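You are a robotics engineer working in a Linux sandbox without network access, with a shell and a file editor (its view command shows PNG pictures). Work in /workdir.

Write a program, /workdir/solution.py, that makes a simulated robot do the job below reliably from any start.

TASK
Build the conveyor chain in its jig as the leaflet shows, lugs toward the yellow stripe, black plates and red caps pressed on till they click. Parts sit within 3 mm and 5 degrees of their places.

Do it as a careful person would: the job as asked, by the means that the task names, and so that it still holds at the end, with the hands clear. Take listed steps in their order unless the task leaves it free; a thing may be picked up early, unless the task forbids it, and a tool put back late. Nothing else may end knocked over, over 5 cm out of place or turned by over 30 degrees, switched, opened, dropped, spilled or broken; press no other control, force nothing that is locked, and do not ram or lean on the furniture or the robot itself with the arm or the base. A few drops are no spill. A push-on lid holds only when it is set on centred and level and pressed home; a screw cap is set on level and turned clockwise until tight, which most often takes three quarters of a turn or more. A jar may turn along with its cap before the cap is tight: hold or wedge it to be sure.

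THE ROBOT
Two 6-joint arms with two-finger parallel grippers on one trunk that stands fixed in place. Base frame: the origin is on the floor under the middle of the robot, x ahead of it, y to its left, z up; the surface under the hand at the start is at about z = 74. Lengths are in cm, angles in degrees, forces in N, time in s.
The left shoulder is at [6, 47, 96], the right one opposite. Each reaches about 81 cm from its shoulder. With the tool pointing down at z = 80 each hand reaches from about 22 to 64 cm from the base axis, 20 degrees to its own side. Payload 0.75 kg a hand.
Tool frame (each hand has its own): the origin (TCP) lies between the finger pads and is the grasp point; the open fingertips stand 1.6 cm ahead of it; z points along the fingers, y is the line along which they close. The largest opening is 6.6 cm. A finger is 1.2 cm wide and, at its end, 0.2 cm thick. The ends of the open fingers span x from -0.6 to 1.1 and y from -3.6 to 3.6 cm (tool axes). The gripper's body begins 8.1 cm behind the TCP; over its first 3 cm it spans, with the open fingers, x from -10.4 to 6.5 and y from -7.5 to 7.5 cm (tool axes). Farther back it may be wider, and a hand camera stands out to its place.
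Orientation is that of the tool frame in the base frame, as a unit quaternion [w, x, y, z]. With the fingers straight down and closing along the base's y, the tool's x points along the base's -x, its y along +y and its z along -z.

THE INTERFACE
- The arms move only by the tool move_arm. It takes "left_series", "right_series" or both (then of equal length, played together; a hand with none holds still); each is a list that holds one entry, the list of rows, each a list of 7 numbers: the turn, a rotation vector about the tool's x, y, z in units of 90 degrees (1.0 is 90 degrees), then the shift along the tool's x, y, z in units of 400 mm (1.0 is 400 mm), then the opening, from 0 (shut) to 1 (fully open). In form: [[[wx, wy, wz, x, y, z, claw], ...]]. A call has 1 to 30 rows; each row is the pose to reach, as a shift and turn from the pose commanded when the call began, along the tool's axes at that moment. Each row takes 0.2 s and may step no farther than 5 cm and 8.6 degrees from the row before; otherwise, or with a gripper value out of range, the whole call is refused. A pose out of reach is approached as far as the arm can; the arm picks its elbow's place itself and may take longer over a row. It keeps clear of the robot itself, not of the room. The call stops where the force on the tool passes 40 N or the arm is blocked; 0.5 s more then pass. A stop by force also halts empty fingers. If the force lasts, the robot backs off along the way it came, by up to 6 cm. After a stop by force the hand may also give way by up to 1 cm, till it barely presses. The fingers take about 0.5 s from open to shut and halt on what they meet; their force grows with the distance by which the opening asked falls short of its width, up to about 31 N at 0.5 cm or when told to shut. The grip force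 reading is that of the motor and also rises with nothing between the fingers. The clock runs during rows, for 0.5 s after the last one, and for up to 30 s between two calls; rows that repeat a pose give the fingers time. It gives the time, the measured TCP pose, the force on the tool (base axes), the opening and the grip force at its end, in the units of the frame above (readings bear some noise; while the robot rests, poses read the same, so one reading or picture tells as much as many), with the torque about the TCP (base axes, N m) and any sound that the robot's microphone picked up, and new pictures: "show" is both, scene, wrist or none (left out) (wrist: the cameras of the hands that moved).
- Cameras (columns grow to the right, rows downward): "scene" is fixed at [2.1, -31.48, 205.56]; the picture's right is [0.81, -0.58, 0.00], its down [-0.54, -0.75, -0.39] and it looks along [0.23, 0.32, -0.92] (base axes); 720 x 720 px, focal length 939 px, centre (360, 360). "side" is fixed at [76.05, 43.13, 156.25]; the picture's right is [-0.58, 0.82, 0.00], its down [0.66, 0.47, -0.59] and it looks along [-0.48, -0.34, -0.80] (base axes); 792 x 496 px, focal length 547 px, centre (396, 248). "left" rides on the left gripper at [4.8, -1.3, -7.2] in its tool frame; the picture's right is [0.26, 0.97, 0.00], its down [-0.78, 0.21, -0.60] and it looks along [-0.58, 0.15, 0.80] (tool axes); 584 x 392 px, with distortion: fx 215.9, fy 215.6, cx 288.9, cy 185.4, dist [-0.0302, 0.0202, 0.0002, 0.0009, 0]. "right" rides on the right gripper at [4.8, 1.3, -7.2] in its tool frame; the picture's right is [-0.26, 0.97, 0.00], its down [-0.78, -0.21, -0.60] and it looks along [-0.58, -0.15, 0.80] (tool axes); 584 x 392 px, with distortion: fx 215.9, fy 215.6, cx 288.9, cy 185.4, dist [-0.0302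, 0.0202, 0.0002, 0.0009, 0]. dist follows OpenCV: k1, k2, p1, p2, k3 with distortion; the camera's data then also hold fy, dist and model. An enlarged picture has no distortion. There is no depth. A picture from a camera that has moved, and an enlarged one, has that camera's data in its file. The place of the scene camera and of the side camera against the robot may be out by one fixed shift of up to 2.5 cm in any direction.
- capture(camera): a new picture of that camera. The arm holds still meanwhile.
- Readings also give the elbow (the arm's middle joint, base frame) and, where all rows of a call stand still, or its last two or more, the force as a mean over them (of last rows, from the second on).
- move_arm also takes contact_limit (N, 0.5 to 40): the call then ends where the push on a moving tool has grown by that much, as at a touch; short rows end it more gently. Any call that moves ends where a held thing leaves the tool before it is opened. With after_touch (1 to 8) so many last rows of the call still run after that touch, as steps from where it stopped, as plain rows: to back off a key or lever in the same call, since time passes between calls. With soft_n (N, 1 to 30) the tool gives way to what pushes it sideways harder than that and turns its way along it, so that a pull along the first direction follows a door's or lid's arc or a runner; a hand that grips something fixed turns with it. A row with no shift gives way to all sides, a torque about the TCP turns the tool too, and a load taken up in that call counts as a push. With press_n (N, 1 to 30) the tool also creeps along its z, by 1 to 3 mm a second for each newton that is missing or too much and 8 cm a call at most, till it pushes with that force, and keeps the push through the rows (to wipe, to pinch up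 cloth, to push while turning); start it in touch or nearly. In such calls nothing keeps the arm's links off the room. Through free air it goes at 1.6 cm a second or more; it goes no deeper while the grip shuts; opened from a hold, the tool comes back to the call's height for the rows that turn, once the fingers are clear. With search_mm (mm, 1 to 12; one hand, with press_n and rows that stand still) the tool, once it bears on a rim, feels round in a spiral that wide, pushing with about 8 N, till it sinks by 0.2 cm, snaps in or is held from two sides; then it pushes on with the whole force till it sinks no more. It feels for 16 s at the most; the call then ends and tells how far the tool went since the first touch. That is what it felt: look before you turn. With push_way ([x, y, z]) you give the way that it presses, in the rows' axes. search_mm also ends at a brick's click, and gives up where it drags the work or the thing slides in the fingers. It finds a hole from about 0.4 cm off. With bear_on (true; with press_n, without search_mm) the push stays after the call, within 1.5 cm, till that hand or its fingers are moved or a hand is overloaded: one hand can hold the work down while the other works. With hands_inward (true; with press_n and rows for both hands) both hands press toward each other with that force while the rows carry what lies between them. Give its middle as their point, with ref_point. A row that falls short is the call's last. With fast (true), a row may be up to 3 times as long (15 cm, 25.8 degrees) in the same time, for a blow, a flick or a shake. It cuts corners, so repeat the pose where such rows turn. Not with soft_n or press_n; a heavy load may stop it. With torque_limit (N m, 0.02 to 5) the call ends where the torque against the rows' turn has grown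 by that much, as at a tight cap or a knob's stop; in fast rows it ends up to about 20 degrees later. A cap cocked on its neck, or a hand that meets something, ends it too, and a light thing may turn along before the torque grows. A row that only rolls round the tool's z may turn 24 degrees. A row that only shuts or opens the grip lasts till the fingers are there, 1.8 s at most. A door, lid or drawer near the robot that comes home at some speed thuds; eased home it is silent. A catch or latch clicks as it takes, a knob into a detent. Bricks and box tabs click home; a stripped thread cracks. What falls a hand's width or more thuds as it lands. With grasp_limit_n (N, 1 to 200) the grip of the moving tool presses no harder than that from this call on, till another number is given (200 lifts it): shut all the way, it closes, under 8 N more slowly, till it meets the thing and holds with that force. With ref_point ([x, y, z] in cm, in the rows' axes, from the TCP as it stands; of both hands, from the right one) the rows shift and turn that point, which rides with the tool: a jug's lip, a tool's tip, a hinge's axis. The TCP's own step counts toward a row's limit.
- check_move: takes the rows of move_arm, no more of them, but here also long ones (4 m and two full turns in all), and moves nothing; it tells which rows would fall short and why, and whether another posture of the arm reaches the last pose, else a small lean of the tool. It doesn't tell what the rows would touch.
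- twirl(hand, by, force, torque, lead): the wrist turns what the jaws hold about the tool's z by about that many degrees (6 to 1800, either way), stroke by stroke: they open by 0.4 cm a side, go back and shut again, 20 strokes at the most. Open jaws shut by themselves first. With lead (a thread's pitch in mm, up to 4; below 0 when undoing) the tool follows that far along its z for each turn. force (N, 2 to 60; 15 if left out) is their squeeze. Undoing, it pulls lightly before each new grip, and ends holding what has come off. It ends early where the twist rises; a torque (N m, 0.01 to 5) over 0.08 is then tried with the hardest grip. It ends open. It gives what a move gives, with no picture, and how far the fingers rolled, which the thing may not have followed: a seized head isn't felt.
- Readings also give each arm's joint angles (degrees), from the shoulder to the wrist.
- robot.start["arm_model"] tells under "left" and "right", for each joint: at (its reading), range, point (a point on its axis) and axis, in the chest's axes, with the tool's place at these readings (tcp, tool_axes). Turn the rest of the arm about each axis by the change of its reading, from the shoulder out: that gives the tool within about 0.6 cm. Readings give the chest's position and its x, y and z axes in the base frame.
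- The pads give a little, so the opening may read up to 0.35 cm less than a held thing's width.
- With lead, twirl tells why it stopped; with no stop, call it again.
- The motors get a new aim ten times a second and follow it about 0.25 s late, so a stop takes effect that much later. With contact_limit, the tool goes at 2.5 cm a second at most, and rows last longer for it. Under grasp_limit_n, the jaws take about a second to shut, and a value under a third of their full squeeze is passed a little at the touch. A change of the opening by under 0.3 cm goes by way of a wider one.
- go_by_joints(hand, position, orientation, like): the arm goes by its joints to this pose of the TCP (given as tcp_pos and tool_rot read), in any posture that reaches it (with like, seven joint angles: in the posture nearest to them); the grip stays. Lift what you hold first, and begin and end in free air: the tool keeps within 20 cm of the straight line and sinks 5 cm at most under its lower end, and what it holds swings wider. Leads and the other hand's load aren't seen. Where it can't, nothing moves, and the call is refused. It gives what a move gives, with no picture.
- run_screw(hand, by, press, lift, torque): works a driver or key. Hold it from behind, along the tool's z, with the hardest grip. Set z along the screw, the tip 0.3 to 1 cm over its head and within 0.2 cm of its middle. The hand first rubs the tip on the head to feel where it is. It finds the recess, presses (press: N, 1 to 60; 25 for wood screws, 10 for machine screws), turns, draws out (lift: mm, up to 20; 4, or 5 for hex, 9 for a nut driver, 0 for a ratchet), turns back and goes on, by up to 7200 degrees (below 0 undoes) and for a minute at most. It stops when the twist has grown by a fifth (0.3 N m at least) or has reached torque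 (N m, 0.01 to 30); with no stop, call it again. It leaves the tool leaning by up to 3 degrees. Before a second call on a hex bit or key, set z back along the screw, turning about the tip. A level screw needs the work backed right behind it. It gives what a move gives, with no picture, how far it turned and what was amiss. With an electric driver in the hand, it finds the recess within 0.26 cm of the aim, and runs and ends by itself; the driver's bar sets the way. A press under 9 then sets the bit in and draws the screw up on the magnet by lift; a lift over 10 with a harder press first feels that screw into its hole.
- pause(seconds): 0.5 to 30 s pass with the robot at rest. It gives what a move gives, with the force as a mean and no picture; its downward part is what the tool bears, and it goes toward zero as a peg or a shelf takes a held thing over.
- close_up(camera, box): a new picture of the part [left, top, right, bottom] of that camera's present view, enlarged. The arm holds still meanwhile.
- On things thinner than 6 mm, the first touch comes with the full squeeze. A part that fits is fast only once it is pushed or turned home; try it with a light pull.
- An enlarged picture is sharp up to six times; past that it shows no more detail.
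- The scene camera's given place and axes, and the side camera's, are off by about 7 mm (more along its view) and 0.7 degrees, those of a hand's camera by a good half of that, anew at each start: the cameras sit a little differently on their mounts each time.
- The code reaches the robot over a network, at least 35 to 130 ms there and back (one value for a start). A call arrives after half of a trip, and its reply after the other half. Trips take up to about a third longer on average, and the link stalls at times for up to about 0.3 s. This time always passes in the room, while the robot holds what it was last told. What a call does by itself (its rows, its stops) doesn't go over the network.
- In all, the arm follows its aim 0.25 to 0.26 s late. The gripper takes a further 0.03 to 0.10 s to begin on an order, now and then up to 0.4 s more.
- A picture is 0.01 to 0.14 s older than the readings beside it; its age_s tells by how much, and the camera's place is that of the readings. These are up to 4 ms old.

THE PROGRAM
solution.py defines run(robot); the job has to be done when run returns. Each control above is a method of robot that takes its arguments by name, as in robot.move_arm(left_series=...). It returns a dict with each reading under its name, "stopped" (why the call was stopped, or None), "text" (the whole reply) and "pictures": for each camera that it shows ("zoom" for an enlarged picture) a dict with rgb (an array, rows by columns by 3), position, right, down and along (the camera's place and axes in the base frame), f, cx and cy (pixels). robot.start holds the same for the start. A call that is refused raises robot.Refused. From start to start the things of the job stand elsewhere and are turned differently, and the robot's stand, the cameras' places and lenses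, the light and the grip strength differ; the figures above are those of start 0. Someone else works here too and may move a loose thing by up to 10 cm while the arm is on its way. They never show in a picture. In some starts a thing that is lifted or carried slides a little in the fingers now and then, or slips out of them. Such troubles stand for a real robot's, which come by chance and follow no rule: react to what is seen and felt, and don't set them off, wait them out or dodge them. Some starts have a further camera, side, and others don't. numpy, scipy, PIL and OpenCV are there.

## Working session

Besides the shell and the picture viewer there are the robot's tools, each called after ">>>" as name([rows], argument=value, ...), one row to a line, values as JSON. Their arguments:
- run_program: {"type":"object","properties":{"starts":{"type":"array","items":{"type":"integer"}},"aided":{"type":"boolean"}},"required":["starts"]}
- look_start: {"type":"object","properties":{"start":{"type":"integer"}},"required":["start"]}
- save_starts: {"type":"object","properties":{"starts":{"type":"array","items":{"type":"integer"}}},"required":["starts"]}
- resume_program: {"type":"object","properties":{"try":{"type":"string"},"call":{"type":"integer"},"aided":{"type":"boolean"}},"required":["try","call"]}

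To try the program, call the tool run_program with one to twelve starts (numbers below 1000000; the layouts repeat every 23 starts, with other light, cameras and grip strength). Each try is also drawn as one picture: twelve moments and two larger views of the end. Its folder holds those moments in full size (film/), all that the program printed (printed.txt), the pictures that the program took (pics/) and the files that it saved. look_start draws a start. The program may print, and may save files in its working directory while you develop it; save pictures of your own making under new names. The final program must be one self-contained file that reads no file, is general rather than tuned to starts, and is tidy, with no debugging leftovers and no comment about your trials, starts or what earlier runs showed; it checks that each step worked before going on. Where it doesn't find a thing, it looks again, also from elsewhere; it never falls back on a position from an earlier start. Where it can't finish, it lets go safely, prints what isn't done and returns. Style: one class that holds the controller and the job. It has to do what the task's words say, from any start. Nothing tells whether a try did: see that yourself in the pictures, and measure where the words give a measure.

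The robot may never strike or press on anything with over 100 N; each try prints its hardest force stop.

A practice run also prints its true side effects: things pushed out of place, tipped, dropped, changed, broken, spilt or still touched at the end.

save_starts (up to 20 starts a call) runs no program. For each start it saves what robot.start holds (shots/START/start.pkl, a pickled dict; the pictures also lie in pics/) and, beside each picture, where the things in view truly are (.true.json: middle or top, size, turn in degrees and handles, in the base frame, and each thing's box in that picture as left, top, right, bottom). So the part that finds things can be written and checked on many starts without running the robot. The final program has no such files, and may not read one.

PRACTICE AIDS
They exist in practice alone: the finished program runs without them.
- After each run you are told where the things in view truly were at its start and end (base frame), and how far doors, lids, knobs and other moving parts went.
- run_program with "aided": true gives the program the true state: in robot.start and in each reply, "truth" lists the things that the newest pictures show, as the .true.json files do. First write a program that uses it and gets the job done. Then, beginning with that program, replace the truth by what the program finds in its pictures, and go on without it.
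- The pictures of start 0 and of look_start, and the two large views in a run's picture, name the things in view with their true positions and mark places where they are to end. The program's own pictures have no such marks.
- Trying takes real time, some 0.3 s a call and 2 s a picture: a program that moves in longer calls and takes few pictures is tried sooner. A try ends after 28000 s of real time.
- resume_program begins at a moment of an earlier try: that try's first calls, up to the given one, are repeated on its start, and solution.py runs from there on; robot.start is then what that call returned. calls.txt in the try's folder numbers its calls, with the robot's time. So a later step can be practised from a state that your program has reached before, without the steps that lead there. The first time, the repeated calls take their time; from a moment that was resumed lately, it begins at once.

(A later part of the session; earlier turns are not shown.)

```bash
cd /workdir && cat src/00_head.py src/10_geom.py src/20_shape.py src/30_parts.py
```

```text
"""Builds the conveyor chain in its jig. Lengths are in cm."""
from itertools import product
from types import SimpleNamespace

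import cv2
import numpy as np
from numpy.linalg import inv, norm
from scipy.spatial import ConvexHull
from scipy.spatial.transform import Rotation

TABLE = 74.0
WORK_AREA = np.array([[17.0, -50.0], [80.0, 62.0]])
PITCH = 5.08
SHEET = 0.4
JIG_HEIGHT = 2.0
FULL_OPENING = 6.6
FINGERTIP = 1.6
EDGE_NOISE = 1.5


# ---------------------------------------------------------------- poses

UP = np.array([0.0, 0.0, 1.0])


def unit(v):
    return v / (norm(v, axis=-1, keepdims=True) + 1e-12)


def turn(vector):
    """Rotation matrix of a rotation vector in radians."""
    return cv2.Rodrigues(np.array(vector, float))[0]


def turn_of(matrix):
    return Rotation.from_matrix(matrix).as_rotvec()


def pose(position=(0, 0, 0), axes=None, yaw=0.0):
    """A 4 x 4 pose, turned by yaw degrees about the vertical."""
    out = np.eye(4)
    out[:3, :3] = turn(UP * np.radians(yaw)) @ (np.eye(3) if axes is None else axes)
    out[:3, 3] = position
    return out


def carry(frame, points):
    return np.asarray(points, float) @ frame[:3, :3].T + frame[:3, 3]


def shifted(frame, by):
    return pose(by) @ frame


def nudged(frame, step, pivot):
    """The frame turned by step[:3] about the pivot, then shifted by step[3:]."""
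    axes = turn(step[:3])
    return pose(pivot - axes @ pivot + step[3:], axes) @ frame


def gap(goal, frame):
    """The turn and the shift that take the frame to the goal."""
    return np.r_[turn_of(goal[:3, :3] @ frame[:3, :3].T), goal[:3, 3] - frame[:3, 3]]


def yaw_of(frame):
    return np.degrees(np.arctan2(frame[1, 0], frame[0, 0]))


def tilt_of(frame):
    return np.degrees(np.arccos(np.clip(frame[2, 2], -1, 1)))


def wrap(degrees, period=360.0):
    return (degrees + period / 2) % period - period / 2


def spread(degrees, cm):
    """The covariance of a pose whose three turns and three shifts have these deviations."""
    return np.diag(np.r_[np.radians(degrees) * np.ones(3), cm * np.ones(3)] ** 2)


def least_at(costs):
    return np.unravel_index(costs.argmin(), costs.shape)


# ---------------------------------------------------------------- edge models

# What an edge looks like: how log(r, g, b) changes on leaving the face that it bounds.
NONE, ANY, DARK, LIGHT, RED, BLUE, YELLOW, STEEL = range(8)
CUES = unit(np.array([[0, 0, 0], [0, 0, 0], [0.3, 1, 0.7], [-1, -0.4, -0.6], [-1, 0.7, 0.3],
                      [0.2, 0.8, -1], [-1, -0.2, 1], [-0.1, 0.8, -1]]))


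def new_shape():
    """Edge samples, upright rods whose outline depends on the view, and convex solids that hide things."""
    return SimpleNamespace(edges=np.zeros((0, 15)), rods=np.zeros((0, 5)), solids=[])


def add_edge(shape, points, tangent, face, other, cues, lift=0.0):
    """Samples of an edge that has `face` on its left. The cues are for it as an outline and as a crease."""
    rows = np.zeros((len(points), 15))
    rows[:, 0:3], rows[:, 3:6], rows[:, 6:9], rows[:, 9:12] = points, tangent, face, other
    rows[:, 12:14], rows[:, 14] = cues, lift
    shape.edges = np.vstack([shape.edges, rows])


def add_line(shape, a, b, face, other, cues, step=0.2):
    a, b = np.array(a, float), np.array(b, float)
    count = int(norm(b - a) / step + 0.77)
    if count and max(cues):
        add_edge(shape, a + np.outer((np.arange(count) + 0.5) / count, b - a), unit(b - a), face, other, cues)


def add_solid(shape, corners):
    planes = ConvexHull(corners).equations
    planes = planes[np.unique(planes.round(4) + 0.0, axis=0, return_index=True)[1]]
    shape.solids.append((planes, np.array(corners, float)))


def add_rim(shape, corners, z, cues, step=0.2, wall=1):
    """A level line or counter-clockwise polygon. wall: 1 for a top rim, -1 for a pocket's rim, 0 for paint."""
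    corners = np.c_[corners, np.full(len(corners), z)][::-1 if wall < 0 else 1]
    for a, b in zip(corners, np.roll(corners, -1, 0) if len(corners) > 2 else corners[1:]):
        add_line(shape, a, b, UP, unit(np.cross(b - a, UP)) if wall else UP, cues, step)


def add_prism(shape, corners, low, high, top=(NONE, NONE), foot=NONE, step=0.2):
    add_rim(shape, corners, high, top, step)
    base = np.c_[corners, np.full(len(corners), low)]
    for a, b in zip(base, np.roll(base, -1, 0)):
        add_line(shape, a, b, unit(np.cross(b - a, UP)), -UP, (foot, NONE), step)
    add_solid(shape, np.vstack([base, base + UP * (high - low)]))


def add_turned(shape, x, profile, step=0.15):
    """A turned piece. Its profile runs up the outside and in over the top: (radius, z, outline cue, crease cue)."""
    centre = np.array([x, 0.0, 0.0])
    top = max(point[1] for point in profile)
    path = np.array([(0.0, profile[0][1])] + [point[:2] for point in profile])
    normals = unit(np.diff(path, axis=0))[:, ::-1] * [1, -1]
    for (radius, z, *cues), below, above, after in zip(profile, normals, normals[1:], profile[1:]):
        if max(cues):
            out = circle(1.0, max(16, 4 * int(1.57 * radius / step + 0.77)))
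            along = np.cross(UP, out)
            faces = [out * n[0] + UP * n[1] for n in (above, below)]
            if above[0] < -0.01:
                add_edge(shape, centre + out * radius + UP * z, -along, *faces[::-1], cues, top - z)
            else:
                add_edge(shape, centre + out * radius + UP * z, along, *faces, cues)
        if above[0] > 0.99:
            heights = np.linspace(z + 0.1, after[1] - 0.1, int((after[1] - z) / step + 0.27))
            if cues[0] or after[2]:
                shape.rods = np.vstack([shape.rods] + [[x, 0, h, radius, after[2] or cues[0]] for h in heights])
            ring = centre + circle(radius, 12)
            add_solid(shape, np.vstack([ring + UP * z, ring + UP * after[1]]))


def add_shape(shape, part, frame, edges=True):
    """Adds another shape, which stands upright at the given pose."""
    if edges:
        rows, rods = part.edges.copy(), part.rods.copy()
        rows[:, :12] = (rows[:, :12].reshape(-1, 3) @ frame[:3, :3].T).reshape(-1, 12)
        rows[:, :3] += frame[:3, 3]
        rods[:, :3] = carry(frame, rods[:, :3])
        shape.edges, shape.rods = np.vstack([shape.edges, rows]), np.vstack([shape.rods, rods])
    shape.solids += solids_at(part, frame)


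def solids_at(shape, frame):
    back = inv(frame)
    return [(planes @ back, carry(frame, corners)) for planes, corners in shape.solids]


def clearance(points, solids):
    """About how far each point is from the nearest solid or the room beneath one."""
    least = np.full(np.shape(points)[:-1], np.inf)
    for planes, _ in solids:
        planes = planes[planes[:, 2] > -0.7]
        least = np.minimum(least, (points @ planes[:, :3].T + planes[:, 3]).max(-1))
    return least


def circle(radius, count):
    angles = np.arange(count) * 2 * np.pi / count
    return radius * np.c_[np.cos(angles), np.sin(angles), np.zeros(count)]


def oblong(x0, x1, y0, y1):
    return np.array([[x0, y0], [x1, y0], [x1, y1], [x0, y1]], float)


def link_outline(radius, x=0.0):
    angles = np.linspace(-np.pi / 2, np.pi / 2, 9)
    end = np.c_[PITCH / 2 + radius * np.cos(angles), radius * np.sin(angles)]
    return np.vstack([end, -end]) + [x, 0]


# ---------------------------------------------------------------- the things of the job

ENDS = (-PITCH / 2, PITCH / 2)
OUTLINE = link_outline(1.195)


def pin_link_shape():
    shape = new_shape()
    add_prism(shape, OUTLINE, 0, SHEET, (LIGHT, LIGHT))
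    for x in ENDS:
        add_turned(shape, x, [(0.39, SHEET, NONE, NONE), (0.39, 4.01, ANY, ANY), (0.3, 4.1, NONE, NONE),
                              (0, 4.1, NONE, NONE)])
    return shape


def bush_link_shape():
    shape = new_shape()
    add_prism(shape, OUTLINE, 0, SHEET, (DARK, NONE), DARK)
    for x in ENDS:
        add_turned(shape, x, [(0.742, SHEET, NONE, NONE), (0.742, 1.95, ANY, LIGHT), (0.63, 2.01, NONE, NONE),
                              (0.63, 2.32, LIGHT, LIGHT), (0.57, 2.39, NONE, NONE), (0.47, 2.39, NONE, NONE),
                              (0.42, 2.32, LIGHT, LIGHT), (0.42, 0, NONE, NONE)])
    return shape


def roller_shape():
    shape = new_shape()
    add_turned(shape, 0, [(1.43, 0.095, LIGHT, NONE), (1.43, 1.505, LIGHT, LIGHT), (1.335, 1.6, NONE, NONE),
                          (0.872, 1.6, NONE, NONE), (0.772, 1.49, LIGHT, LIGHT), (0.772, 0, NONE, NONE)])
    return shape


def black_plate_shape():
    shape = new_shape()
    add_prism(shape, OUTLINE, 0, SHEET, (DARK, NONE), DARK)
    for x in ENDS:
        add_rim(shape, circle(0.675, 24)[:, :2] + [x, 0], SHEET, (DARK, NONE), wall=-1)
    return shape


def lug_plate_shape():
    shape = new_shape()
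    add_prism(shape, OUTLINE, 0, SHEET, (ANY, ANY))
    for x in ENDS:
        add_rim(shape, circle(0.428, 24)[:, :2] + [x, 0], SHEET, (ANY, ANY), wall=-1)
    add_prism(shape, oblong(-1.38, 1.38, 1.0, 2.18), 0, SHEET + 0.03)
    add_prism(shape, oblong(-1.38, 1.38, 1.85, 2.18), 0, 1.98, (ANY, ANY))
    add_line(shape, (1.38, 1.25, SHEET), (1.38, 1.85, SHEET), UP, (1, 0, 0), (ANY, ANY))
    add_line(shape, (-1.38, 1.85, SHEET), (-1.38, 1.25, SHEET), UP, (-1, 0, 0), (ANY, ANY))
    return shape


def cap_shape():
    shape = new_shape()
    add_turned(shape, 0, [(0.75, 0, RED, NONE), (0.75, 1.01, RED, ANY), (0.6, 1.17, RED, NONE),
                          (0, 1.17, NONE, NONE)], 0.08)
    return shape


def jig_shape():
    """Its origin is the middle of its top, and the stripe lies toward +y."""
    shape = new_shape()
    add_prism(shape, oblong(-16, 16, -2.975, 2.975), -JIG_HEIGHT, 0, (BLUE, NONE), BLUE, 0.4)
    shape.edges = shape.edges[(shape.edges[:, 1] < 2) | (shape.edges[:, 2] < -0.5)]
    add_rim(shape, oblong(-15.54, 15.54, 2.1, 2.958), 0.01, (YELLOW, YELLOW), 0.3, wall=0)
    for side in (-1, 1):
        add_rim(shape, link_outline(1.26, side * PITCH), 0, (ANY, ANY), wall=-1)
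        add_turned(shape, side * 2.5 * PITCH, [(0.385, 0, NONE, NONE), (0.385, 1.92, ANY, ANY),
                                               (0.3, 2.0, NONE, NONE), (0, 2.0, NONE, NONE)])
        add_prism(shape, side * oblong(15, 18.18, -1.17, 1.17), -JIG_HEIGHT, 0.45 - JIG_HEIGHT, (BLUE, NONE), BLUE, 0.3)
    return shape


def tray_shape():
    shape = new_shape()
    add_prism(shape, oblong(-8, 8, -4.23, 4.23), 0, 0.4, (LIGHT, NONE), LIGHT, 0.3)
    for side in (-1, 1):
        add_prism(shape, side * oblong(-7.5, 7.5, 2.75, 3.35), 0.4, 1.4)
    return shape


def leaflet_shape():
    """Its origin is the middle of its bottom edge, and it leans back toward +x."""
    shape = new_shape()
    add_solid(shape, [(x, y, z) for x, z in ((0, -1), (0, 0), (15, 26), (20, -1)) for y in (-21.5, 21.5)])
    return shape


def block_solids(corners, low, high):
    shape = new_shape()
    add_prism(shape, corners, low, high)
    return shape.solids


def finger_point(width, side, across, outer, rise):
    """A point of a finger, `rise` above its tip; across runs from -1 to 1, outer from 0 (the pad) to 1."""
    return np.array([across * (0.501 + 0.277 * rise) - 0.081 * rise,
                     side * (width / 2 + 0.1 * rise + outer * (0.165 + 0.352 * rise)), FINGERTIP - rise])


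def fingers_shape(width):
    shape = new_shape()
    ring = ((-1, 0), (1, 0), (1, 1), (-1, 1))
    for side in (-1, 1):
        tip, middle, root = (np.array([finger_point(width, side, *corner, rise) for corner in ring[::side]])
                             for rise in (0, 3.8, 7.1))
        add_solid(shape, np.vstack([tip, root]))
        faces = unit(np.cross(middle - tip, np.roll(tip, -1, 0) - tip))
        for k in range(4):
            add_line(shape, tip[k], middle[k], faces[k], faces[k - 1], (DARK, NONE), 0.1)
            add_line(shape, tip[k - 1], tip[k], UP, faces[k - 1], (DARK, NONE), 0.06)
    return shape


def hand_points(opening, width):
    """Points on the hand as it shuts from an opening to a width, and the room that each of them needs."""
    points = [finger_point(apart, side, across, outer, rise) for rise in (0, 0.5, 1, 1.6, 2.4, 3.4, 4.6, 6, 8)
              for apart, outer in ((width + 0.1, 0), ((width + opening) / 2, 0.5), (opening, 1))
              for side in (-1, 1) for across in (-1, 0, 1)]
    points += [(x, y * side, z) for side in (-1, 0, 1)
               for x, y, z in ((6.5, 3, -7.2), (2.5, 7.5, -8.1), (-2.5, 7.5, -8.1), (-6.5, 3, -8.1), (-10.4, 3, -8.1))]
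    points = np.array(points)
    return points, 0.3 + 0.15 * (FINGERTIP - points[:, 2])
```

```bash
cd /workdir && cat src/40_fit.py src/45_search.py src/50_arm.py src/55_kinds.py
```

```text
# ---------------------------------------------------------------- fitting models to pictures

def new_picture(shot, camera):
    """An undistorted picture whose camera has the given pose."""
    rgb = cv2.GaussianBlur(shot["rgb"].astype(np.float32), (0, 0), 0.7)
    return SimpleNamespace(rgb=rgb, f=shot["f"], centre=np.array([shot["cx"], shot["cy"]]) - 0.5,
                           size=np.array(rgb.shape[1::-1]), camera=camera)


def camera_of(shot):
    axes = np.array([shot["right"], shot["down"], shot["along"]]).T
    return pose(shot["position"], Rotation.from_matrix(axes).as_matrix())


def project(picture, points):
    local = (np.asarray(points) - picture.camera[:3, 3]) @ picture.camera[:3, :3]
    return local[..., :2] / np.maximum(local[..., 2:], 0.1) * picture.f + picture.centre


def sample(image, pixels):
    pixels = pixels.astype(np.float32)
    return cv2.remap(image, pixels[..., 0], pixels[..., 1], cv2.INTER_LINEAR, borderMode=cv2.BORDER_REPLICATE)


def hidden(points, eye, solids, margin):
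    """Which points have a solid, grown by the margin, between them and the eye."""
    out = np.zeros(len(points), bool)
    for planes, _ in solids:
        start = points @ planes[:, :3].T + planes[:, 3] - margin
        rate = planes[:, :3] @ eye + planes[:, 3] - margin - start
        cross = -start / np.where(np.abs(rate) < 1e-9, 1e-9, rate)
        enter = np.where(rate < 0, cross, 0).max(1, initial=0)
        leave = np.where(rate >= 0, cross, 1).min(1, initial=1)
        out |= enter < leave
    return out


def all_edges(shape, eye):
    """Points, tangents, outward directions, cues and lifts of a shape's edges, seen from an eye in its frame."""
    points, tangent, face, other = (shape.edges[:, k:k + 3] for k in (0, 3, 6, 9))
    sight = unit(eye - points)
    facing = ((sight * face).sum(1) > 0).astype(int) + ((sight * other).sum(1) > 0)
    cues = np.choose(facing, [NONE, shape.edges[:, 12], shape.edges[:, 13]])
    parts = [(points, tangent, np.cross(tangent, face), cues, shape.edges[:, 14])]
    axis, radius = shape.rods[:, :3], shape.rods[:, 3:4]
    level = (eye - axis) * [1, 1, 0]
    lean = np.minimum(radius / (norm(level, axis=1, keepdims=True) + 1e-9), 1)
    for side in (-1, 1):
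        out = unit(level) * lean + side * np.cross(UP, unit(level)) * np.sqrt(1 - lean ** 2)
        parts.append((axis + out * radius, np.tile(UP, (len(axis), 1)), out,
                      shape.rods[:, 4] * (lean[:, 0] < 0.5), np.zeros(len(axis))))
    return [np.concatenate(column) for column in zip(*parts)]


def visible_edges(shape, frame, picture, hiders=()):
    """The edge samples of a shape that show in a picture, with their pixels and outward normals."""
    eye = picture.camera[:3, 3]
    own_eye = carry(inv(frame), eye)
    own, tangent, out, cues, lift = all_edges(shape, own_eye)
    points = carry(frame, own)
    pixels = project(picture, points)
    index = np.flatnonzero((cues > 0) & (pixels > 3).all(1) & (pixels < picture.size - 4).all(1))
    index = index[~hidden(own[index] + np.outer(lift[index], UP), own_eye, shape.solids, -0.02)]
    index = index[~hidden(points[index], eye, hiders, 0.06)]
    along = unit(project(picture, carry(frame, own[index] + 0.01 * tangent[index])) - pixels[index])
    away = project(picture, carry(frame, own[index] + 0.01 * out[index])) - pixels[index]
    normals = along[:, ::-1] * [1, -1]
    normals *= np.where((normals * away).sum(1) < 0, -1, 1)[:, None]
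    return SimpleNamespace(index=index, points=points[index], pixels=pixels[index], normals=normals,
                           cues=cues[index].astype(int))


def edge_worth(inner, outer, cues):
    """The size of a colour step, and from 0 to 1 how well it suits the cue."""
    size = norm(outer - inner, axis=-1)
    change = np.log((outer + 12) / (inner + 12))
    contrast = norm(change, axis=-1)
    agreement = np.where(cues == ANY, 1, (change * CUES[cues]).sum(-1) / (contrast + 1e-6))
    worth = np.clip(agreement * 3, 0, 1) * contrast ** 2 / (contrast ** 2 + 0.01) * size ** 2 / (size ** 2 + 30)
    return size, worth


def edges_near(picture, seen, reach):
    """For each sample, the offsets along its normal and the worth of the best few edges within reach."""
    steps = np.arange(-reach - 2, reach + 3)
    line = seen.pixels[:, None] + steps[None, :, None] * seen.normals[:, None]
    along = (seen.normals[:, ::-1] * [1, -1])[:, None]
    profile = sum(sample(picture.rgb, line + k * along) for k in (-1.2, 0, 1.2)) / 3
    size, worth = edge_worth(profile[:, :-2], profile[:, 2:], seen.cues[:, None])
    before, here, after = size[:, :-2], size[:, 1:-1], size[:, 2:]
    worth = worth[:, 1:-1] * ((here >= before) & (here > after))
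    offsets = steps[2:-2] + np.clip(0.5 * (after - before) / np.maximum(2 * here - before - after, 1e-6), -0.5, 0.5)
    best = np.argsort(-worth, axis=1)[:, :5]
    return np.take_along_axis(offsets, best, 1), np.take_along_axis(worth, best, 1)


def edge_rates(picture, seen, pivot):
    """Pixels by which each sample moves along its normal for a unit turn about the pivot or a unit shift."""
    local = (seen.points - picture.camera[:3, 3]) @ picture.camera[:3, :3]
    rate = np.c_[seen.normals, -(seen.normals * local[:, :2]).sum(1) / local[:, 2]] * picture.f / local[:, 2:]
    rate = rate @ picture.camera[:3, :3].T
    return np.c_[np.cross(seen.points - pivot, rate), rate]


def fit(shape, guess, pictures, doubt, reach=8, hiders=(), pivot=None, start=None):
    """Moves a shape from the guess, which has the given doubt about the pivot, onto the pictures' edges.

    Gives its pose, the share of its visible edges that were found, their count, and the information
    that the pictures hold about the pose.
    """
    pivot = guess[:3, 3] if pivot is None else pivot
    frame = guess if start is None else start
    prior = inv(doubt)
    found = SimpleNamespace(pose=frame, score=0.0, count=0, information=np.zeros((6, 6)))
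    for width in (reach, max(reach // 2, 3), 3):
        views = [(picture, visible_edges(shape, frame, picture, hiders)) for picture in pictures]
        views = [(picture, seen) for picture, seen in views if len(seen.index)]
        if not views:
            return found
        at = carry(frame @ inv(guess), pivot)
        so_far = np.r_[gap(frame, guess)[:3], at - pivot]
        offsets, worth = map(np.vstack, zip(*[edges_near(picture, seen, width) for picture, seen in views]))
        rates = np.vstack([edge_rates(picture, seen, at) for picture, seen in views])
        step = np.zeros(6)
        for blur in np.geomspace(width / 2, max(width / 8, 0.7), 8):
            misses = offsets - (rates @ step)[:, None]
            votes = worth ** 2 * np.exp(-0.5 * (misses / blur) ** 2)
            votes /= votes.sum(1, keepdims=True) + 0.15
            noise = EDGE_NOISE ** 2 + blur ** 2
            information = rates.T @ (rates * votes.sum(1)[:, None]) / noise
            step = np.linalg.solve(information + prior, rates.T @ (votes * offsets).sum(1) / noise - prior @ so_far)
        frame = nudged(frame, step, at)
    hits = (worth * np.exp(-0.5 * ((offsets - (rates @ step)[:, None]) / 1.1) ** 2)).max(1)
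    return SimpleNamespace(pose=frame, score=float(hits.mean()), count=len(hits), information=information)


def slide(shape, guess, picture, reach, hiders=(), yaws=(0,)):
    """The guess, turned by one of the yaws and slid across the view by up to reach pixels, where it suits best."""
    stride = max(1.5, reach / 14)
    soft = cv2.GaussianBlur(picture.rgb, (0, 0), 0.5 * stride)
    ticks = np.arange(-reach, reach + 0.1, stride)
    shifts = np.stack(np.meshgrid(ticks, ticks), -1).reshape(-1, 2)
    best, frame = -1.0, guess
    for yaw in yaws:
        turned = nudged(guess, np.r_[UP * np.radians(yaw), 0, 0, 0], guess[:3, 3])
        seen = visible_edges(shape, turned, picture, hiders)
        if len(seen.index) < 10:
            continue
        some = slice(None, None, len(seen.index) // 160 + 1)
        spots, across = seen.pixels[some, None] + shifts, seen.normals[some, None] * stride
        worth = edge_worth(sample(soft, spots - across), sample(soft, spots + across), seen.cues[some, None])[1]
        scores = (worth ** 2).mean(0) * (1 - 0.1 * (shifts ** 2).sum(1) / reach ** 2)
        if scores.max() > best:
            best = scores.max()
            middle = seen.pixels.mean(0) - picture.centre
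            rays = unit(np.c_[[middle, middle + shifts[scores.argmax()]], [picture.f] * 2]) @ picture.camera[:3, :3].T
            frame = nudged(turned, np.r_[np.cross(*rays), 0, 0, 0], picture.camera[:3, 3])
    return frame


# ---------------------------------------------------------------- searching pictures for outlines

def new_template(height, scale, swing, *lines):
    """Level lines, each (corners, cue), to be sought at that many pixels a cm, turned by up to `swing` either way."""
    shape = new_shape()
    for corners, cue in lines:
        add_rim(shape, corners, 0, (cue, cue), 7 / scale)
    points = shape.edges[:, :3] * scale
    radius = norm(points, axis=1).max()
    yaws = np.linspace(-swing, swing, int(np.radians(swing) * radius * 0.8) + 1, endpoint=False)
    return SimpleNamespace(height=height, scale=scale, yaws=yaws, points=points, margin=int(radius) + 2,
                           normals=np.degrees(np.arctan2(shape.edges[:, 10], shape.edges[:, 9])),
                           cues=shape.edges[:, 12].astype(int))


def search(template, picture, area, least):
    """Yields the likely poses of an outline within an area of the table, best first."""
    border = template.margin / template.scale
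    ticks = [np.arange(low - border, high + border, 1 / template.scale) for low, high in area.T]
    pixels = project(picture, np.stack(np.broadcast_arrays(ticks[0][:, None], ticks[1], TABLE + template.height), -1))
    in_view = ((pixels > 0) & (pixels < picture.size - 1)).all(-1)
    plan = cv2.GaussianBlur(sample(picture.rgb, pixels), (0, 0), 0.7)
    grid = np.indices(in_view.shape)[::-1].transpose(1, 2, 0)
    maps = {}
    for sector, across in enumerate(circle(1.2, 12)[:, 1::-1]):
        for cue in set(template.cues):
            maps[sector, cue] = edge_worth(sample(plan, grid - across), sample(plan, grid + across), cue)
    strongest = np.max([size for size, _ in maps.values()], axis=0) + 1e-6
    for key, (size, worth) in maps.items():
        worth = (worth * np.clip(size / strongest * 4 - 2.5, 0, 1) * in_view).astype(np.float32)
        maps[key] = np.pad(cv2.GaussianBlur(cv2.dilate(worth, np.ones((3, 3))), (0, 0), 1.0), template.margin)
    best, best_yaw = np.zeros((2, *in_view.shape), np.float32)
    for yaw in template.yaws:
        total = np.zeros_like(best)
        spots = np.rint(carry(pose(yaw=yaw), template.points)).astype(int) + template.margin
        for (row, column, _), normal, cue in zip(spots, template.normals, template.cues):
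            total += maps[round((normal + yaw) / 30) % 12, cue][row:row + len(ticks[0]), column:column + len(ticks[1])]
        best_yaw[total > best] = yaw
        best = np.maximum(best, total)
    best /= len(template.points)
    while best.max() > least:
        row, column = np.unravel_index(best.argmax(), best.shape)
        yield pose((ticks[0][row], ticks[1][column], TABLE), yaw=best_yaw[row, column])
        cv2.circle(best, (int(column), int(row)), max(12, template.margin // 2), 0, -1)


# ---------------------------------------------------------------- arm geometry

DOWN = np.diag([-1.0, 1.0, -1.0])
JOINT_AXES = np.eye(3)[[2, 1, 1, 2, 1, 2]]
JOINT_LIMITS = np.array([[-120, -12, 19, -120, 18, -168], [120, 78, 150, 120, 120, 168]])
JOINT_STIFFNESS = np.array([43.0, 265, 227, 10, 37, 10]) * 100 * np.pi / 180
JOINT_FRICTION = np.array([0.15, 0.85, 0.15, 0.1, 0.0, 0.1])
JOINT_LAG = np.array([0.0, -0.8, 0.45, 0.0, -0.35, 0.0])

# How the fingers' true pose differs from the readings: joint offsets, an offset at the tool,
# a shift of the shoulder, and a rest that changes as the arm moves.
OFFSETS, AT_TOOL, AT_BASE, REST = slice(0, 6), slice(6, 12), slice(12, 15), slice(15, 21)
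ERROR_SPREAD = np.r_[np.radians([3, 1, 1, 2.5, 2, 2.5]), np.radians([0.4] * 3), [0.15] * 3, 2.5, 2.5, 1.5,
                     np.radians([0.3] * 3), [0.15] * 3]


def read_tool(reply, side):
    return pose(reply[side + "_tcp_pos"], Rotation.from_quat(np.roll(reply[side + "_tool_rot"], -1)).as_matrix())


def new_arm(side, start):
    model = start["arm_model"][side]
    points = np.array([model["point"][k] for k in (1, 3, 5)] + [model["tcp"]])
    upper, fore, hand = norm(np.diff(points, axis=0), axis=1)
    arm = SimpleNamespace(side=side, sign=np.sign(points[0, 1]), shoulder=points[0] + start["chest position"],
                          lengths=(0, upper, fore, 0, hand, 0), aim=read_tool(start, side), lag=JOINT_LAG.copy(),
                          opening=FULL_OPENING, width=start[side + "_grip_width"], held=None,
                          errors=np.zeros(len(ERROR_SPREAD)), doubt=np.diag(ERROR_SPREAD ** 2), parked=False)
    arm.errors[AT_TOOL][3] = 0.3
    arm.joints = joints_at(arm, arm.aim)
    arm.mount = inv(arm.aim) @ camera_of(start["pictures"][side])
    arm.eye = shifted(arm.mount, -arm.errors[AT_TOOL][3:])
    return arm


def tool_at(arm, joints):
    frame = pose(arm.shoulder)
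    for axis, angle, length in zip(JOINT_AXES, np.radians(joints), arm.lengths):
        frame[:3, :3] = frame[:3, :3] @ turn(axis * angle)
        frame[:3, 3] += frame[:3, 2] * length
    return frame


def joints_at(arm, tools):
    """Joint angles in degrees for one or many tool poses. Out of reach the elbow is straight."""
    _, upper, fore, _, hand, _ = arm.lengths
    x, y, z = (tools[..., :3, 3] - hand * tools[..., :3, 2] - arm.shoulder).reshape(-1, 3).T
    waist = np.arctan2(y, x)
    elbow = np.arccos(np.clip((x * x + y * y + z * z - upper ** 2 - fore ** 2) / (2 * upper * fore), -1, 1))
    shoulder = np.arctan2(np.hypot(x, y), z) - np.arctan2(fore * np.sin(elbow), upper + fore * np.cos(elbow))
    forearm = Rotation.from_euler("ZY", np.c_[waist, shoulder + elbow]).as_matrix()
    wrist = (forearm.transpose(0, 2, 1) @ tools[..., :3, :3].reshape(-1, 3, 3)).transpose(1, 2, 0)
    angles = np.c_[waist, shoulder, elbow, np.arctan2(wrist[1, 2], wrist[0, 2]),
                   np.arccos(np.clip(wrist[2, 2], -1, 1)), np.arctan2(wrist[2, 1], -wrist[2, 0])]
    return np.degrees(angles).reshape(*tools.shape[:-2], 6)


def true_tool(arm, errors=None):
    """Where the fingers are, by the joint readings and what is known of their errors."""
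    errors = arm.errors if errors is None else errors
    tool = tool_at(arm, arm.joints + np.degrees(errors[OFFSETS])) @ nudged(np.eye(4), errors[AT_TOOL], np.zeros(3))
    return shifted(nudged(tool, errors[REST], tool[:3, 3]), errors[AT_BASE])


def joints_for(arm, tools):
    """The joint readings at which the fingers truly have these poses."""
    tools = np.array(tools)
    tools[..., :3, 3] -= arm.errors[AT_BASE] + arm.errors[REST][3:]
    tools[..., :3, :3] = turn(-arm.errors[REST][:3]) @ tools[..., :3, :3]
    tools = tools @ inv(nudged(np.eye(4), arm.errors[AT_TOOL], np.zeros(3)))
    return joints_at(arm, tools) - np.degrees(arm.errors[OFFSETS])


def error_rates(arm):
    """How the fingers turn and shift with each of the errors."""
    tool = true_tool(arm)
    return np.array([gap(true_tool(arm, arm.errors + step), tool) for step in np.eye(len(arm.errors)) * 1e-4]).T * 1e4


def learn(arm, tool, information):
    """Kalman update of the errors from the fingers' pose as a picture gave it."""
    rates = error_rates(arm)
    before = rates @ arm.doubt @ rates.T
    gain = arm.doubt @ rates.T @ inv(before)
    for _ in range(3):
        arm.errors += gain @ gap(tool, true_tool(arm))
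    arm.doubt -= gain @ (before - inv(inv(before) + information)) @ gain.T


def forget(arm, way):
    """Lets the local rest of the errors fade after the joints have gone that many degrees."""
    keep = np.ones(len(arm.errors))
    keep[REST] = np.exp(-(way + 0.5) / 30)
    arm.errors *= keep
    arm.doubt = arm.doubt * np.outer(keep, keep) + np.diag((1 - keep ** 2) * ERROR_SPREAD ** 2)


def line(start, goal):
    """Poses along the straight way from start to goal."""
    step = gap(goal, start)
    count = int(max(norm(step[3:]), np.degrees(norm(step[:3])) / 3)) + 1
    return [nudged(start, step * (k + 1) / count, start[:3, 3]) for k in range(count)]


# ---------------------------------------------------------------- the kinds of parts and their seats

def new_kind(name, shape, turns, holds=(), level=0.0, entries=(), clicks=False):
    """A kind of thing, which looks the same at the yaws in `turns`.

    A hold is (gripped point, height of the fingertips, yaw of the hand, width, cost), and gives grasps that lean
    about the line of the grip. `level` is the height of the seated part's underside over the jig's top, and
    `entries` are the heights at which it must be lined up on its way down.
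    """
    grasps = []
    for (point, low, yaw, width, cost), flip, lean in product(holds, (0, 180), np.radians(range(-48, 49, 8))):
        depth = (point[2] - low - 0.5 * abs(np.sin(lean))) / np.cos(lean)
        tool = pose(point, DOWN @ turn((0, lean, 0)), yaw + flip) @ pose(UP * (depth - FINGERTIP))
        grasps.append(SimpleNamespace(tool=tool, width=width, cost=cost + 6 * lean ** 2, flush=low == 0,
                                      steady=cost < 3 and abs(lean) < 0.6))
    corners = np.vstack([corners for _, corners in shape.solids])
    return SimpleNamespace(name=name, shape=shape, turns=np.array([pose(yaw=yaw) for yaw in turns]), grasps=grasps,
                           corners=corners, radius=norm(corners[:, :2], axis=1).max(), height=corners[:, 2].max(),
                           level=level, entries=entries, clicks=clicks)


ROUND = range(0, 360, 20)
PIN_TOP, NECK_TOP, POST_TOP = 3.7, 2.4, 2.0
PIN_LINK = new_kind("pin link", pin_link_shape(), (0, 180), level=-SHEET, entries=[0],
                    holds=[((0, 0, 2.4), 1.4, 90, 5.86, 0), ((0, 0, 0.2), 0, 0, 2.39, 3)]
                    + [((ENDS[1], 0, 1.8), 0.7, yaw, 0.78, 4) for yaw in (0, 45, 90, 135)])
BUSH_LINK = new_kind("bush link", bush_link_shape(), (0, 180), level=0, entries=[PIN_TOP, POST_TOP],
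                     holds=[((0, 0, 0.2), 0, 0, 2.39, 0)]
                     + [((ENDS[1], 0, 1.3), 0.55, yaw, 1.48, 3) for yaw in (0, 45, 90, 135)])
ROLLER = new_kind("roller", roller_shape(), ROUND, level=SHEET, entries=[PIN_TOP, NECK_TOP],
                  holds=[((0, 0, 0.9), 0.35, 0, 2.86, 0)])
BLACK_PLATE = new_kind("black plate", black_plate_shape(), (0, 180), level=2.0, entries=[PIN_TOP, NECK_TOP],
                       holds=[((x, 0, 0.2), low, 0, 2.39, 3 * x + 1 + 2 * low) for x in (0, 1.1, 2.2)
                              for low in (0, -0.35)], clicks=True)
LUG_PLATE = new_kind("lug plate", lug_plate_shape(), (0,), level=2.4, entries=[PIN_TOP],
                     holds=[((0, 2.015, 1.3), 0.65, 0, 0.33, 0), ((0, 2.015, 1.3), 0.65, 90, 2.76, 2)])
CAP = new_kind("cap", cap_shape(), ROUND, level=2.8, entries=[PIN_TOP], holds=[((0, 0, 0.6), 0.22, 0, 1.5, 0)],
               clicks=True)
TRAY = new_kind("tray", tray_shape(), (0, 180))
KINDS = (PIN_LINK, BUSH_LINK, ROLLER, BLACK_PLATE, LUG_PLATE, CAP, TRAY)

# The leaflet's steps in their order, with the chain's joints numbered from 0 to 5 along the jig.
INNER, OUTER = ([0, 1], [2, 3], [4, 5]), ([1, 2], [3, 4])
SEATS = [SimpleNamespace(kind=kind, joints=joints) for kind, places in (
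    (PIN_LINK, OUTER), (BUSH_LINK, INNER), (ROLLER, [[k] for k in range(6)]), (BLACK_PLATE, INNER),
    (LUG_PLATE, OUTER), (CAP, [[k] for k in range(1, 5)])) for joints in places]

JIG = jig_shape()
TABLE_TOP = block_solids(oblong(-200, 200, -200, 200), 0, TABLE)
JIG_TEMPLATE = new_template(JIG_HEIGHT, 3, 180, (oblong(-16, 16, -2.975, 2.1), BLUE),
                            (oblong(-15.54, 15.54, 2.1, 2.958), YELLOW))
LEAFLET_TEMPLATE = new_template(0, 1.5, 25, ([(0, 21.1), (0, -21.1)], LIGHT), ([(8, 22), (0, 21.1)], LIGHT),
                                ([(0, -21.1), (8, -22)], LIGHT))
# Outlines to search for, the share of each that must show, and the kinds that it may turn out to be.
SOUGHT = ((new_template(0.4, 4, 90, (oblong(-8, 8, -4.23, 4.23), LIGHT)), 0.65, [TRAY]),
          (new_template(0.6, 12, 0, (circle(0.78, 12)[:, :2], RED)), 0.78, [CAP]),
          (new_template(1.5, 10, 0, (circle(1.45, 12)[:, :2], LIGHT), (circle(0.78, 12)[::-1, :2], LIGHT)), 0.8,
           [ROLLER]),
          (new_template(0.7, 8, 90, (OUTLINE, DARK)), 0.68, [BUSH_LINK, BLACK_PLATE]),
          (new_template(0.7, 8, 90, (OUTLINE, ANY)), 0.8, [PIN_LINK, LUG_PLATE]))


def resting(kind, frame, play):
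    """A measured pose, set level if it nearly is, and then down on the table if that is within the play."""
    if tilt_of(frame) > (2 if kind is BLACK_PLATE or kind is LUG_PLATE else 4):
        return frame
    frame = pose(frame[:3, 3], yaw=yaw_of(frame))
    if frame[2, 3] < TABLE + play and play:
        frame[2, 3] = TABLE
    return frame
```

```bash
cd /workdir && cat src/60_class.py src/65_scan.py src/70_plan.py
```

```text
# ---------------------------------------------------------------- the robot at work

CARRY_LEVEL = TABLE + 12.5
SLACKS = (1.4, 0.6)
DETOUR = 4.0


class ChainBuilder:
    """Finds the parts with the hand cameras and sets them into the jig one by one."""

    def __init__(self, robot):
        self.robot = robot
        self.arms = [new_arm(side, robot.start) for side in ("left", "right")]
        self.jig = None
        self.clicks = 0
        self.loose = []
        self.leaflet = []
        self.axes = np.c_[(np.arange(6) - 2.5) * PITCH, np.zeros(6)]
        self.built = []

    # ------------------------------------------------------------ moving

    def send(self, arm, aims):
        """Plays the commanded poses as rows and takes the readings at their end."""
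        steps = [inv(arm.aim) @ aim for aim in aims]
        rows = [np.r_[turn_of(step[:3, :3]) * 2 / np.pi, step[:3, 3] / 40, arm.opening / FULL_OPENING].tolist()
                for step in steps]
        reply = self.robot.move_arm(**{arm.side + "_series": [rows]})
        joints = joints_at(arm, read_tool(reply, arm.side))
        forget(arm, norm(joints - arm.joints))
        arm.aim, arm.joints, arm.width = aims[-1], joints, reply[arm.side + "_grip_width"]
        self.clicks += "click" in reply["text"]
        if reply["stopped"] or "out of reach" in reply["text"]:
            arm.aim = tool_at(arm, joints + arm.lag)
            raise RuntimeError(f"the {arm.side} arm stopped: {reply['stopped'] or 'out of reach'}")

    def drive(self, arm, commands, pace=4.0):
        """Runs through the commanded joint angles at about `pace` cm a row."""
        commands = np.vstack([joints_at(arm, arm.aim), commands])
        aims = [tool_at(arm, joints) for joints in commands]
        steps = np.array([gap(after, before) for before, after in zip(aims, aims[1:])])
        rows = np.maximum(norm(steps[:, 3:], axis=1) / pace, np.degrees(norm(steps[:, :3], axis=1)) / 7.5)
        marks = np.r_[0, np.cumsum(rows + 1e-6)]
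        ticks = np.linspace(0, marks[-1], int(marks[-1]) + 2)[1:]
        aims = [tool_at(arm, joints) for joints in np.array([np.interp(ticks, marks, one) for one in commands.T]).T]
        for first in range(0, len(aims), 23):
            self.send(arm, aims[first:first + 23])

    def follow(self, arm, path, pace=4.0, push=0.0):
        """Goes along true poses, with each joint led by its friction, and ends pushing down with `push` N."""
        wanted = joints_for(arm, path)
        if (wanted[:, 2] < 9).any():
            raise RuntimeError(f"the {arm.side} arm cannot reach that far")
        ways = np.diff(np.vstack([arm.joints, wanted]), axis=0)
        commands = wanted + arm.lag + JOINT_FRICTION * np.clip(ways / 0.15, -1, 1)
        if push:
            commands = np.vstack([commands, commands[-1] - push * error_rates(arm)[5, OFFSETS] / JOINT_STIFFNESS])
        self.drive(arm, commands, pace)
        return wanted[-1] - arm.joints

    def move(self, arm, goal, pace=2.0, push=0.0):
        return self.follow(arm, line(true_tool(arm), goal), pace, push)

    def settle(self, arm, goal, within=0.06, tries=8):
        """Works the hand onto a pose in free air, and learns how far the joints trail their commands."""
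        for _ in range(tries):
            miss = gap(goal, true_tool(arm))
            if norm(miss * [2, 2, 2, 1, 1, 0.5]) < within:
                return
            short = self.move(arm, goal)
            if norm(miss[3:]) < 1.5:
                arm.lag += 0.35 * np.clip(short, -1, 1)

    def travel(self, arm, goal):
        """Goes up, swings over everything on the table and comes down to the goal."""
        for other in self.arms:
            if other is not arm:
                self.park(other)
        arm.parked = False
        self.swing(arm, goal)

    def swing(self, arm, goal):
        here = true_tool(arm)
        up, over = (shifted(end, UP * max(CARRY_LEVEL - end[2, 3], 0)) for end in (here, goal))
        shares = np.linspace(0, 1, 25)[1:]
        first, last = joints_at(arm, np.array([up, over]))
        across = [tool_at(arm, first + (last - first) * share) for share in shares]
        for tool, share in zip(across, shares):
            tool[2, 3] = up[2, 3] + (over[2, 3] - up[2, 3]) * share
        rise = line(here, up) if up[2, 3] > here[2, 3] else []
        fall = line(over, goal) if over[2, 3] > goal[2, 3] else []
        self.follow(arm, rise + across + fall)

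    def park(self, arm):
        if not arm.parked:
            self.swing(arm, pose((32, 40 * arm.sign, TABLE + 24), DOWN))
            arm.parked = True

    def set_opening(self, arm, opening):
        opening = float(np.clip(opening, 0, FULL_OPENING))
        if opening != arm.opening:
            arm.opening = opening
            self.send(arm, [arm.aim])

    # ------------------------------------------------------------ looking

    def snap(self, arm, box):
        """An enlarged picture from a hand's camera, with the camera where it is believed to be."""
        shot = self.robot.close_up(camera=arm.side, box=[int(edge) for edge in box])["pictures"]["zoom"]
        arm.joints = joints_at(arm, camera_of(shot) @ inv(arm.mount))
        return new_picture(shot, true_tool(arm) @ arm.eye)

    def look(self, arm, points, margin=0.0):
        """A picture that holds the given points, with a margin in cm around them."""
        whole = new_picture(self.robot.start["pictures"][arm.side], true_tool(arm) @ arm.eye)
        pixels = project(whole, np.reshape(points, (-1, 1, 3)) + circle(margin, 8)).reshape(-1, 2)
        low = np.clip(pixels.min(0), 0, whole.size - 40)
        return self.snap(arm, [*low, *np.clip(pixels.max(0), low + 40, whole.size)])

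    def in_hand(self, arm):
        """The solids of a hand and of what it holds."""
        tool = true_tool(arm)
        solids = solids_at(fingers_shape(arm.width), tool)
        return solids + (solids_at(arm.held.kind.shape, tool @ arm.held.grip) if arm.held else [])

    def find_fingers(self, arm):
        """Learns where the camera sits against the fingers."""
        corners = [finger_point(4, side, 0, 1, rise) for side in (-1, 1) for rise in (-1, 3.5)]
        guess, doubt = np.eye(4), spread(0.3, 0.4)
        for opening in (1.5, 4.0):
            self.set_opening(arm, opening)
            picture = self.look(arm, carry(true_tool(arm), corners), 0.5)
            picture.camera = arm.eye
            shape = fingers_shape(arm.width)
            found = fit(shape, guess, [picture], doubt, 20, start=slide(shape, guess, picture, picture.f / 9))
            if found.score < 0.6:
                return False
            guess, doubt = found.pose, inv(inv(doubt) + found.information)
        arm.eye = inv(guess) @ arm.eye
        return True

    def seat_pose(self, seat):
        """Where a part belongs in the jig, by the axes of the chain's joints as they were last seen."""
        ends = self.axes[seat.joints]
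        along = ends[-1] - ends[0]
        return pose((*ends.mean(0), seat.kind.level), yaw=np.degrees(np.arctan2(along[1], along[0])))

    def assembly(self):
        """The jig with all that is built in it, as one shape."""
        shape = new_shape()
        add_shape(shape, JIG, np.eye(4))
        for seat in self.built:
            add_shape(shape, seat.kind.shape, self.seat_pose(seat))
        return shape

    def locate(self, arm, picture):
        """Corrects the belief about the arm from a picture of the jig; tells whether the jig was made out."""
        shape, hiders, tool, rates = self.assembly(), self.in_hand(arm), true_tool(arm), error_rates(arm)
        doubt = rates @ arm.doubt @ rates.T
        found = fit(shape, self.jig, [picture], doubt, 12, hiders, tool[:3, 3])
        if found.score < 0.6:
            start = slide(shape, self.jig, picture, picture.f / 8, hiders, (-4, -2, 0, 2, 4))
            start = fit(shape, self.jig, [picture], doubt * 4, 24, hiders, tool[:3, 3], start).pose
            again = fit(shape, self.jig, [picture], doubt, 8, hiders, tool[:3, 3], start)
            found = max(found, again, key=lambda one: one.score)
        if found.score < 0.42:
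            return False
        learn(arm, self.jig @ inv(found.pose) @ tool, found.information)
        picture.camera = true_tool(arm) @ arm.eye
        return True

    def look_at_jig(self, arm):
        return self.locate(arm, self.look(arm, carry(self.jig, [(-16, 0, 0), (16, 0, 0)]), 5))

    def view_pose(self, arm, spot, height, yaw):
        """A pose from which a spot on the table shows clear of the fingers; it leans where the spot is far."""
        spot = np.array([*spot, TABLE])
        upright = pose(spot, DOWN, yaw) @ pose((0.24 * height - 3, 0, -height))
        axis = unit(np.cross(spot - arm.shoulder, UP))
        for lean in np.radians(sorted(range(-24, 45, 4), key=abs)):
            tool = nudged(upright, np.r_[axis * lean, 0, 0, 0], spot)
            tool[2, 3] = TABLE + height
            if (joints_for(arm, tool)[1:3] > (-5, 35)).all():
                break
        return tool

    def find_jig(self, arm):
        for spot in ((44, 6), (44, -14), (44, 26), (58, 6)):
            self.travel(arm, self.view_pose(arm, spot, 28, 0))
            picture = self.look(arm, (*spot, TABLE), 26)
            for guess in search(JIG_TEMPLATE, picture, WORK_AREA, 0.5):
                guess = shifted(guess, UP * JIG_HEIGHT)
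                found = fit(JIG, guess, [picture], spread(3, 2), 16, self.in_hand(arm))
                found = fit(JIG, found.pose, [picture], spread(3, 2), 8, self.in_hand(arm))
                if found.score > 0.45:
                    if self.jig is None:
                        self.jig = pose(guess[:3, 3], yaw=yaw_of(found.pose))
                    learn(arm, self.jig @ inv(found.pose) @ true_tool(arm), inv(spread(1, 0.5)))
                    return
        raise RuntimeError("the jig was not found")

    def calibrate(self, arm):
        """Learns the arm's errors by looking at the jig from several sides."""
        for spot in ((42, 30), (50, 18), (38, 6)):
            self.travel(arm, self.view_pose(arm, (spot[0], spot[1] * arm.sign), 14, 0))
            if self.find_fingers(arm):
                break
        else:
            raise RuntimeError(f"the {arm.side} fingers were not made out")
        self.set_opening(arm, FULL_OPENING)
        self.find_jig(arm)
        for along, height, yaw in ((4, 18, 0), (10, 13, 40), (-4, 13, -50), (8, 13, -140)):
            spot = self.jig[:2, 3] + (0, along * arm.sign)
            self.travel(arm, self.view_pose(arm, spot, height, yaw * arm.sign))
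            self.look_at_jig(arm)

    # ------------------------------------------------------------ finding the parts

    def obstacles(self, but=None):
        """The solids of all that stands on the table."""
        solids = self.leaflet + solids_at(self.assembly(), self.jig)
        return sum((solids_at(thing.kind.shape, thing.pose) for thing in self.loose if thing is not but), solids)

    def find_leaflet(self, arm):
        spot = self.jig[:2, 3] + (22, 0)
        self.travel(arm, self.view_pose(arm, spot, 32, -15 * arm.sign))
        picture = self.look(arm, (*spot, TABLE), 32)
        for frame in search(LEAFLET_TEMPLATE, picture, spot + [[-1, -1], [1, 1]], 0.6):
            self.leaflet = solids_at(leaflet_shape(), frame)
            return

    def identify(self, arm, kinds, guess):
        """Takes a close look at something seen, and notes it if it is one of the kinds."""
        picture = self.look(arm, carry(guess, kinds[0].corners), 1.2)
        hiders = self.in_hand(arm)
        tries = []
        for kind in kinds:
            for yaw in (0, 180) if kind is LUG_PLATE else (0,):
                found = fit(kind.shape, guess @ pose(yaw=yaw), [picture], spread(3, 0.8), 20, hiders)
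                tries.append((fit(kind.shape, found.pose, [picture], spread(4, 0.8), 8, hiders), kind))
        found, kind = max(tries, key=lambda one: one[0].score)
        if found.score > 0.52 and -1 < found.pose[2, 3] - TABLE < 3:
            self.loose.append(SimpleNamespace(kind=kind, pose=resting(kind, found.pose, 0.5), misses=[]))

    def scan(self, arm, spot, leeway=0.0):
        """Looks over the table around a spot and notes the things there that are not known yet."""
        self.set_opening(arm, FULL_OPENING)
        self.travel(arm, self.view_pose(arm, spot, 32, 0))
        area = np.array(spot) + [[-11, -14], [11, 14]]
        picture = self.look(arm, np.c_[oblong(*area.T.ravel()), [TABLE] * 4], 4)
        for template, least, kinds in SOUGHT:
            for guess in search(template, picture, area, least - leeway):
                middle = guess[None, :3, 3] + UP * 0.3
                known = [solid for thing in self.loose if (thing.kind is TRAY) == (kinds[0] is TRAY)
                         for solid in solids_at(thing.kind.shape, thing.pose)]
                if not hidden(middle, picture.camera[:3, 3], known + self.leaflet + solids_at(JIG, self.jig), 0.3)[0]:
                    self.identify(arm, kinds, guess)

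    def survey(self, arm, leeway=0.0):
        """Scans an arm's half of the table."""
        for ahead, aside in ((-14, 12), (2, 12), (18, 12), (18, 36), (2, 36), (-14, 36)):
            self.scan(arm, self.jig[:2, 3] + (ahead, aside * arm.sign), leeway)

    def sight(self, arm, part):
        """Measures a loose part's pose afresh; tells whether it is still there."""
        picture = self.look(arm, carry(part.pose, part.kind.corners), 1.5)
        shape, hiders = part.kind.shape, self.in_hand(arm)
        doubt = spread(3 if part.kind.radius > 2 else 0.5, 0.4)
        found = fit(shape, part.pose, [picture], doubt, 14, hiders)
        if found.score < 0.65:
            start = slide(shape, part.pose, picture, 60, hiders, (-5, 0, 5))
            start = fit(shape, start, [picture], doubt, 20, hiders).pose
            found = max(found, fit(shape, start, [picture], doubt, 8, hiders), key=lambda one: one.score)
        if found.score > 0.45:
            part.pose = resting(part.kind, found.pose, 0)
        return found.score > 0.45

    # ------------------------------------------------------------ choosing arm and grasp

    def strain(self, arm, tools):
        """A cost for each pose that grows toward the joints' limits and is infinite beyond them."""
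        raised = np.array(tools)
        raised[..., 2, 3] = CARRY_LEVEL
        joints = joints_for(arm, [tools, raised])
        room = np.minimum(joints - JOINT_LIMITS[0], JOINT_LIMITS[1] - joints).min((0, -1))
        return np.where(room > 0, 2 * np.exp(-np.abs(room) / 8), np.inf)

    def crowding(self, part, frame, slack):
        """A cost for each turn and grasp of a part at a pose, by how near the hand comes to other things."""
        edge = 18.5 + np.mean([arm.errors[AT_BASE][0] for arm in self.arms])
        solids = self.obstacles(part) + block_solids(oblong(-50, edge, -60, 60), 0, 83) + TABLE_TOP
        solids = [solid for solid in solids if clearance(frame[:3, 3], [solid]) < 17]
        costs = []
        for grasp in part.kind.grasps:
            points, needed = hand_points(min(grasp.width + slack, FULL_OPENING), grasp.width)
            points = np.array([carry(tool, points) for tool in frame @ part.kind.turns @ grasp.tool])
            costs.append(6 * np.maximum(1 - clearance(points + UP * 0.3, solids) / needed, 0).max(1) ** 2)
        return np.array(costs).T

    def free_spots(self, part):
        """Poses on the table, with room all round, at which a part could be set down."""
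        spots = np.array([(*self.jig[:2, 3] + step, TABLE) for step in product(range(-15, 16, 3), range(-30, 31, 3))])
        room = clearance(spots - UP * 10, self.obstacles(part)) - part.kind.radius
        keep = (room > min(3, room.max() - 1)) & (spots[:, 0] > 27)
        yaws = range(0, 360 // len(part.kind.turns), 30)
        return np.array([pose(spot, yaw=yaw) for spot in spots[keep] for yaw in yaws])

    def plan(self, part, seat):
        """The cheapest next move for a part: into its seat, or to a spot from which it can get there."""
        kind = part.kind
        tools = kind.turns[:, None] @ np.array([grasp.tool for grasp in kind.grasps])
        own = np.array([grasp.cost for grasp in kind.grasps])
        home = self.jig @ self.seat_pose(seat)
        at_home = self.crowding(part, home, 0.7) + [0 if grasp.steady else np.inf for grasp in kind.grasps]
        at_part = np.array([self.crowding(part, part.pose, slack) + 0.5 / slack for slack in SLACKS])
        for missed in part.misses:
            at_part += 3 * np.exp(-norm((part.pose @ tools - missed).reshape(*tools.shape[:2], -1), axis=-1))
        takes = [at_part + self.strain(arm, part.pose @ tools) + own for arm in self.arms]
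        seats = [at_home + self.strain(arm, home @ tools) for arm in self.arms]
        goals, gives = home[None], [cost[None] for cost in seats]
        if min((take.min((0, 1)) + cost.min(0)).min() for take, cost in zip(takes, seats)) > DETOUR:
            spots = self.free_spots(part)
            at_spots = [self.strain(arm, spots[:, None, None] @ tools) for arm in self.arms]
            onward = np.min([(there.min(1) + own + cost.min(0)).min(1) for there, cost in zip(at_spots, seats)], axis=0)
            onward += DETOUR + 0.02 * norm(spots[:, :3, 3] - home[:3, 3], axis=1)
            goals = np.vstack([goals, spots])
            gives = [np.vstack([give, there + onward[:, None, None]]) for give, there in zip(gives, at_spots)]
        totals = np.array([take.min((0, 1)) + give.min((0, 1)) for take, give in zip(takes, gives)])
        side, index = least_at(totals)
        slack, turned = least_at(takes[side][..., index])
        goal, goal_turned = least_at(gives[side][..., index])
        return SimpleNamespace(cost=totals.min(), arm=self.arms[side], part=part, grasp=kind.grasps[index],
                               slack=SLACKS[slack], turn=kind.turns[turned], goal=goals[goal],
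                               goal_turn=kind.turns[goal_turned], seats=goal == 0)
```

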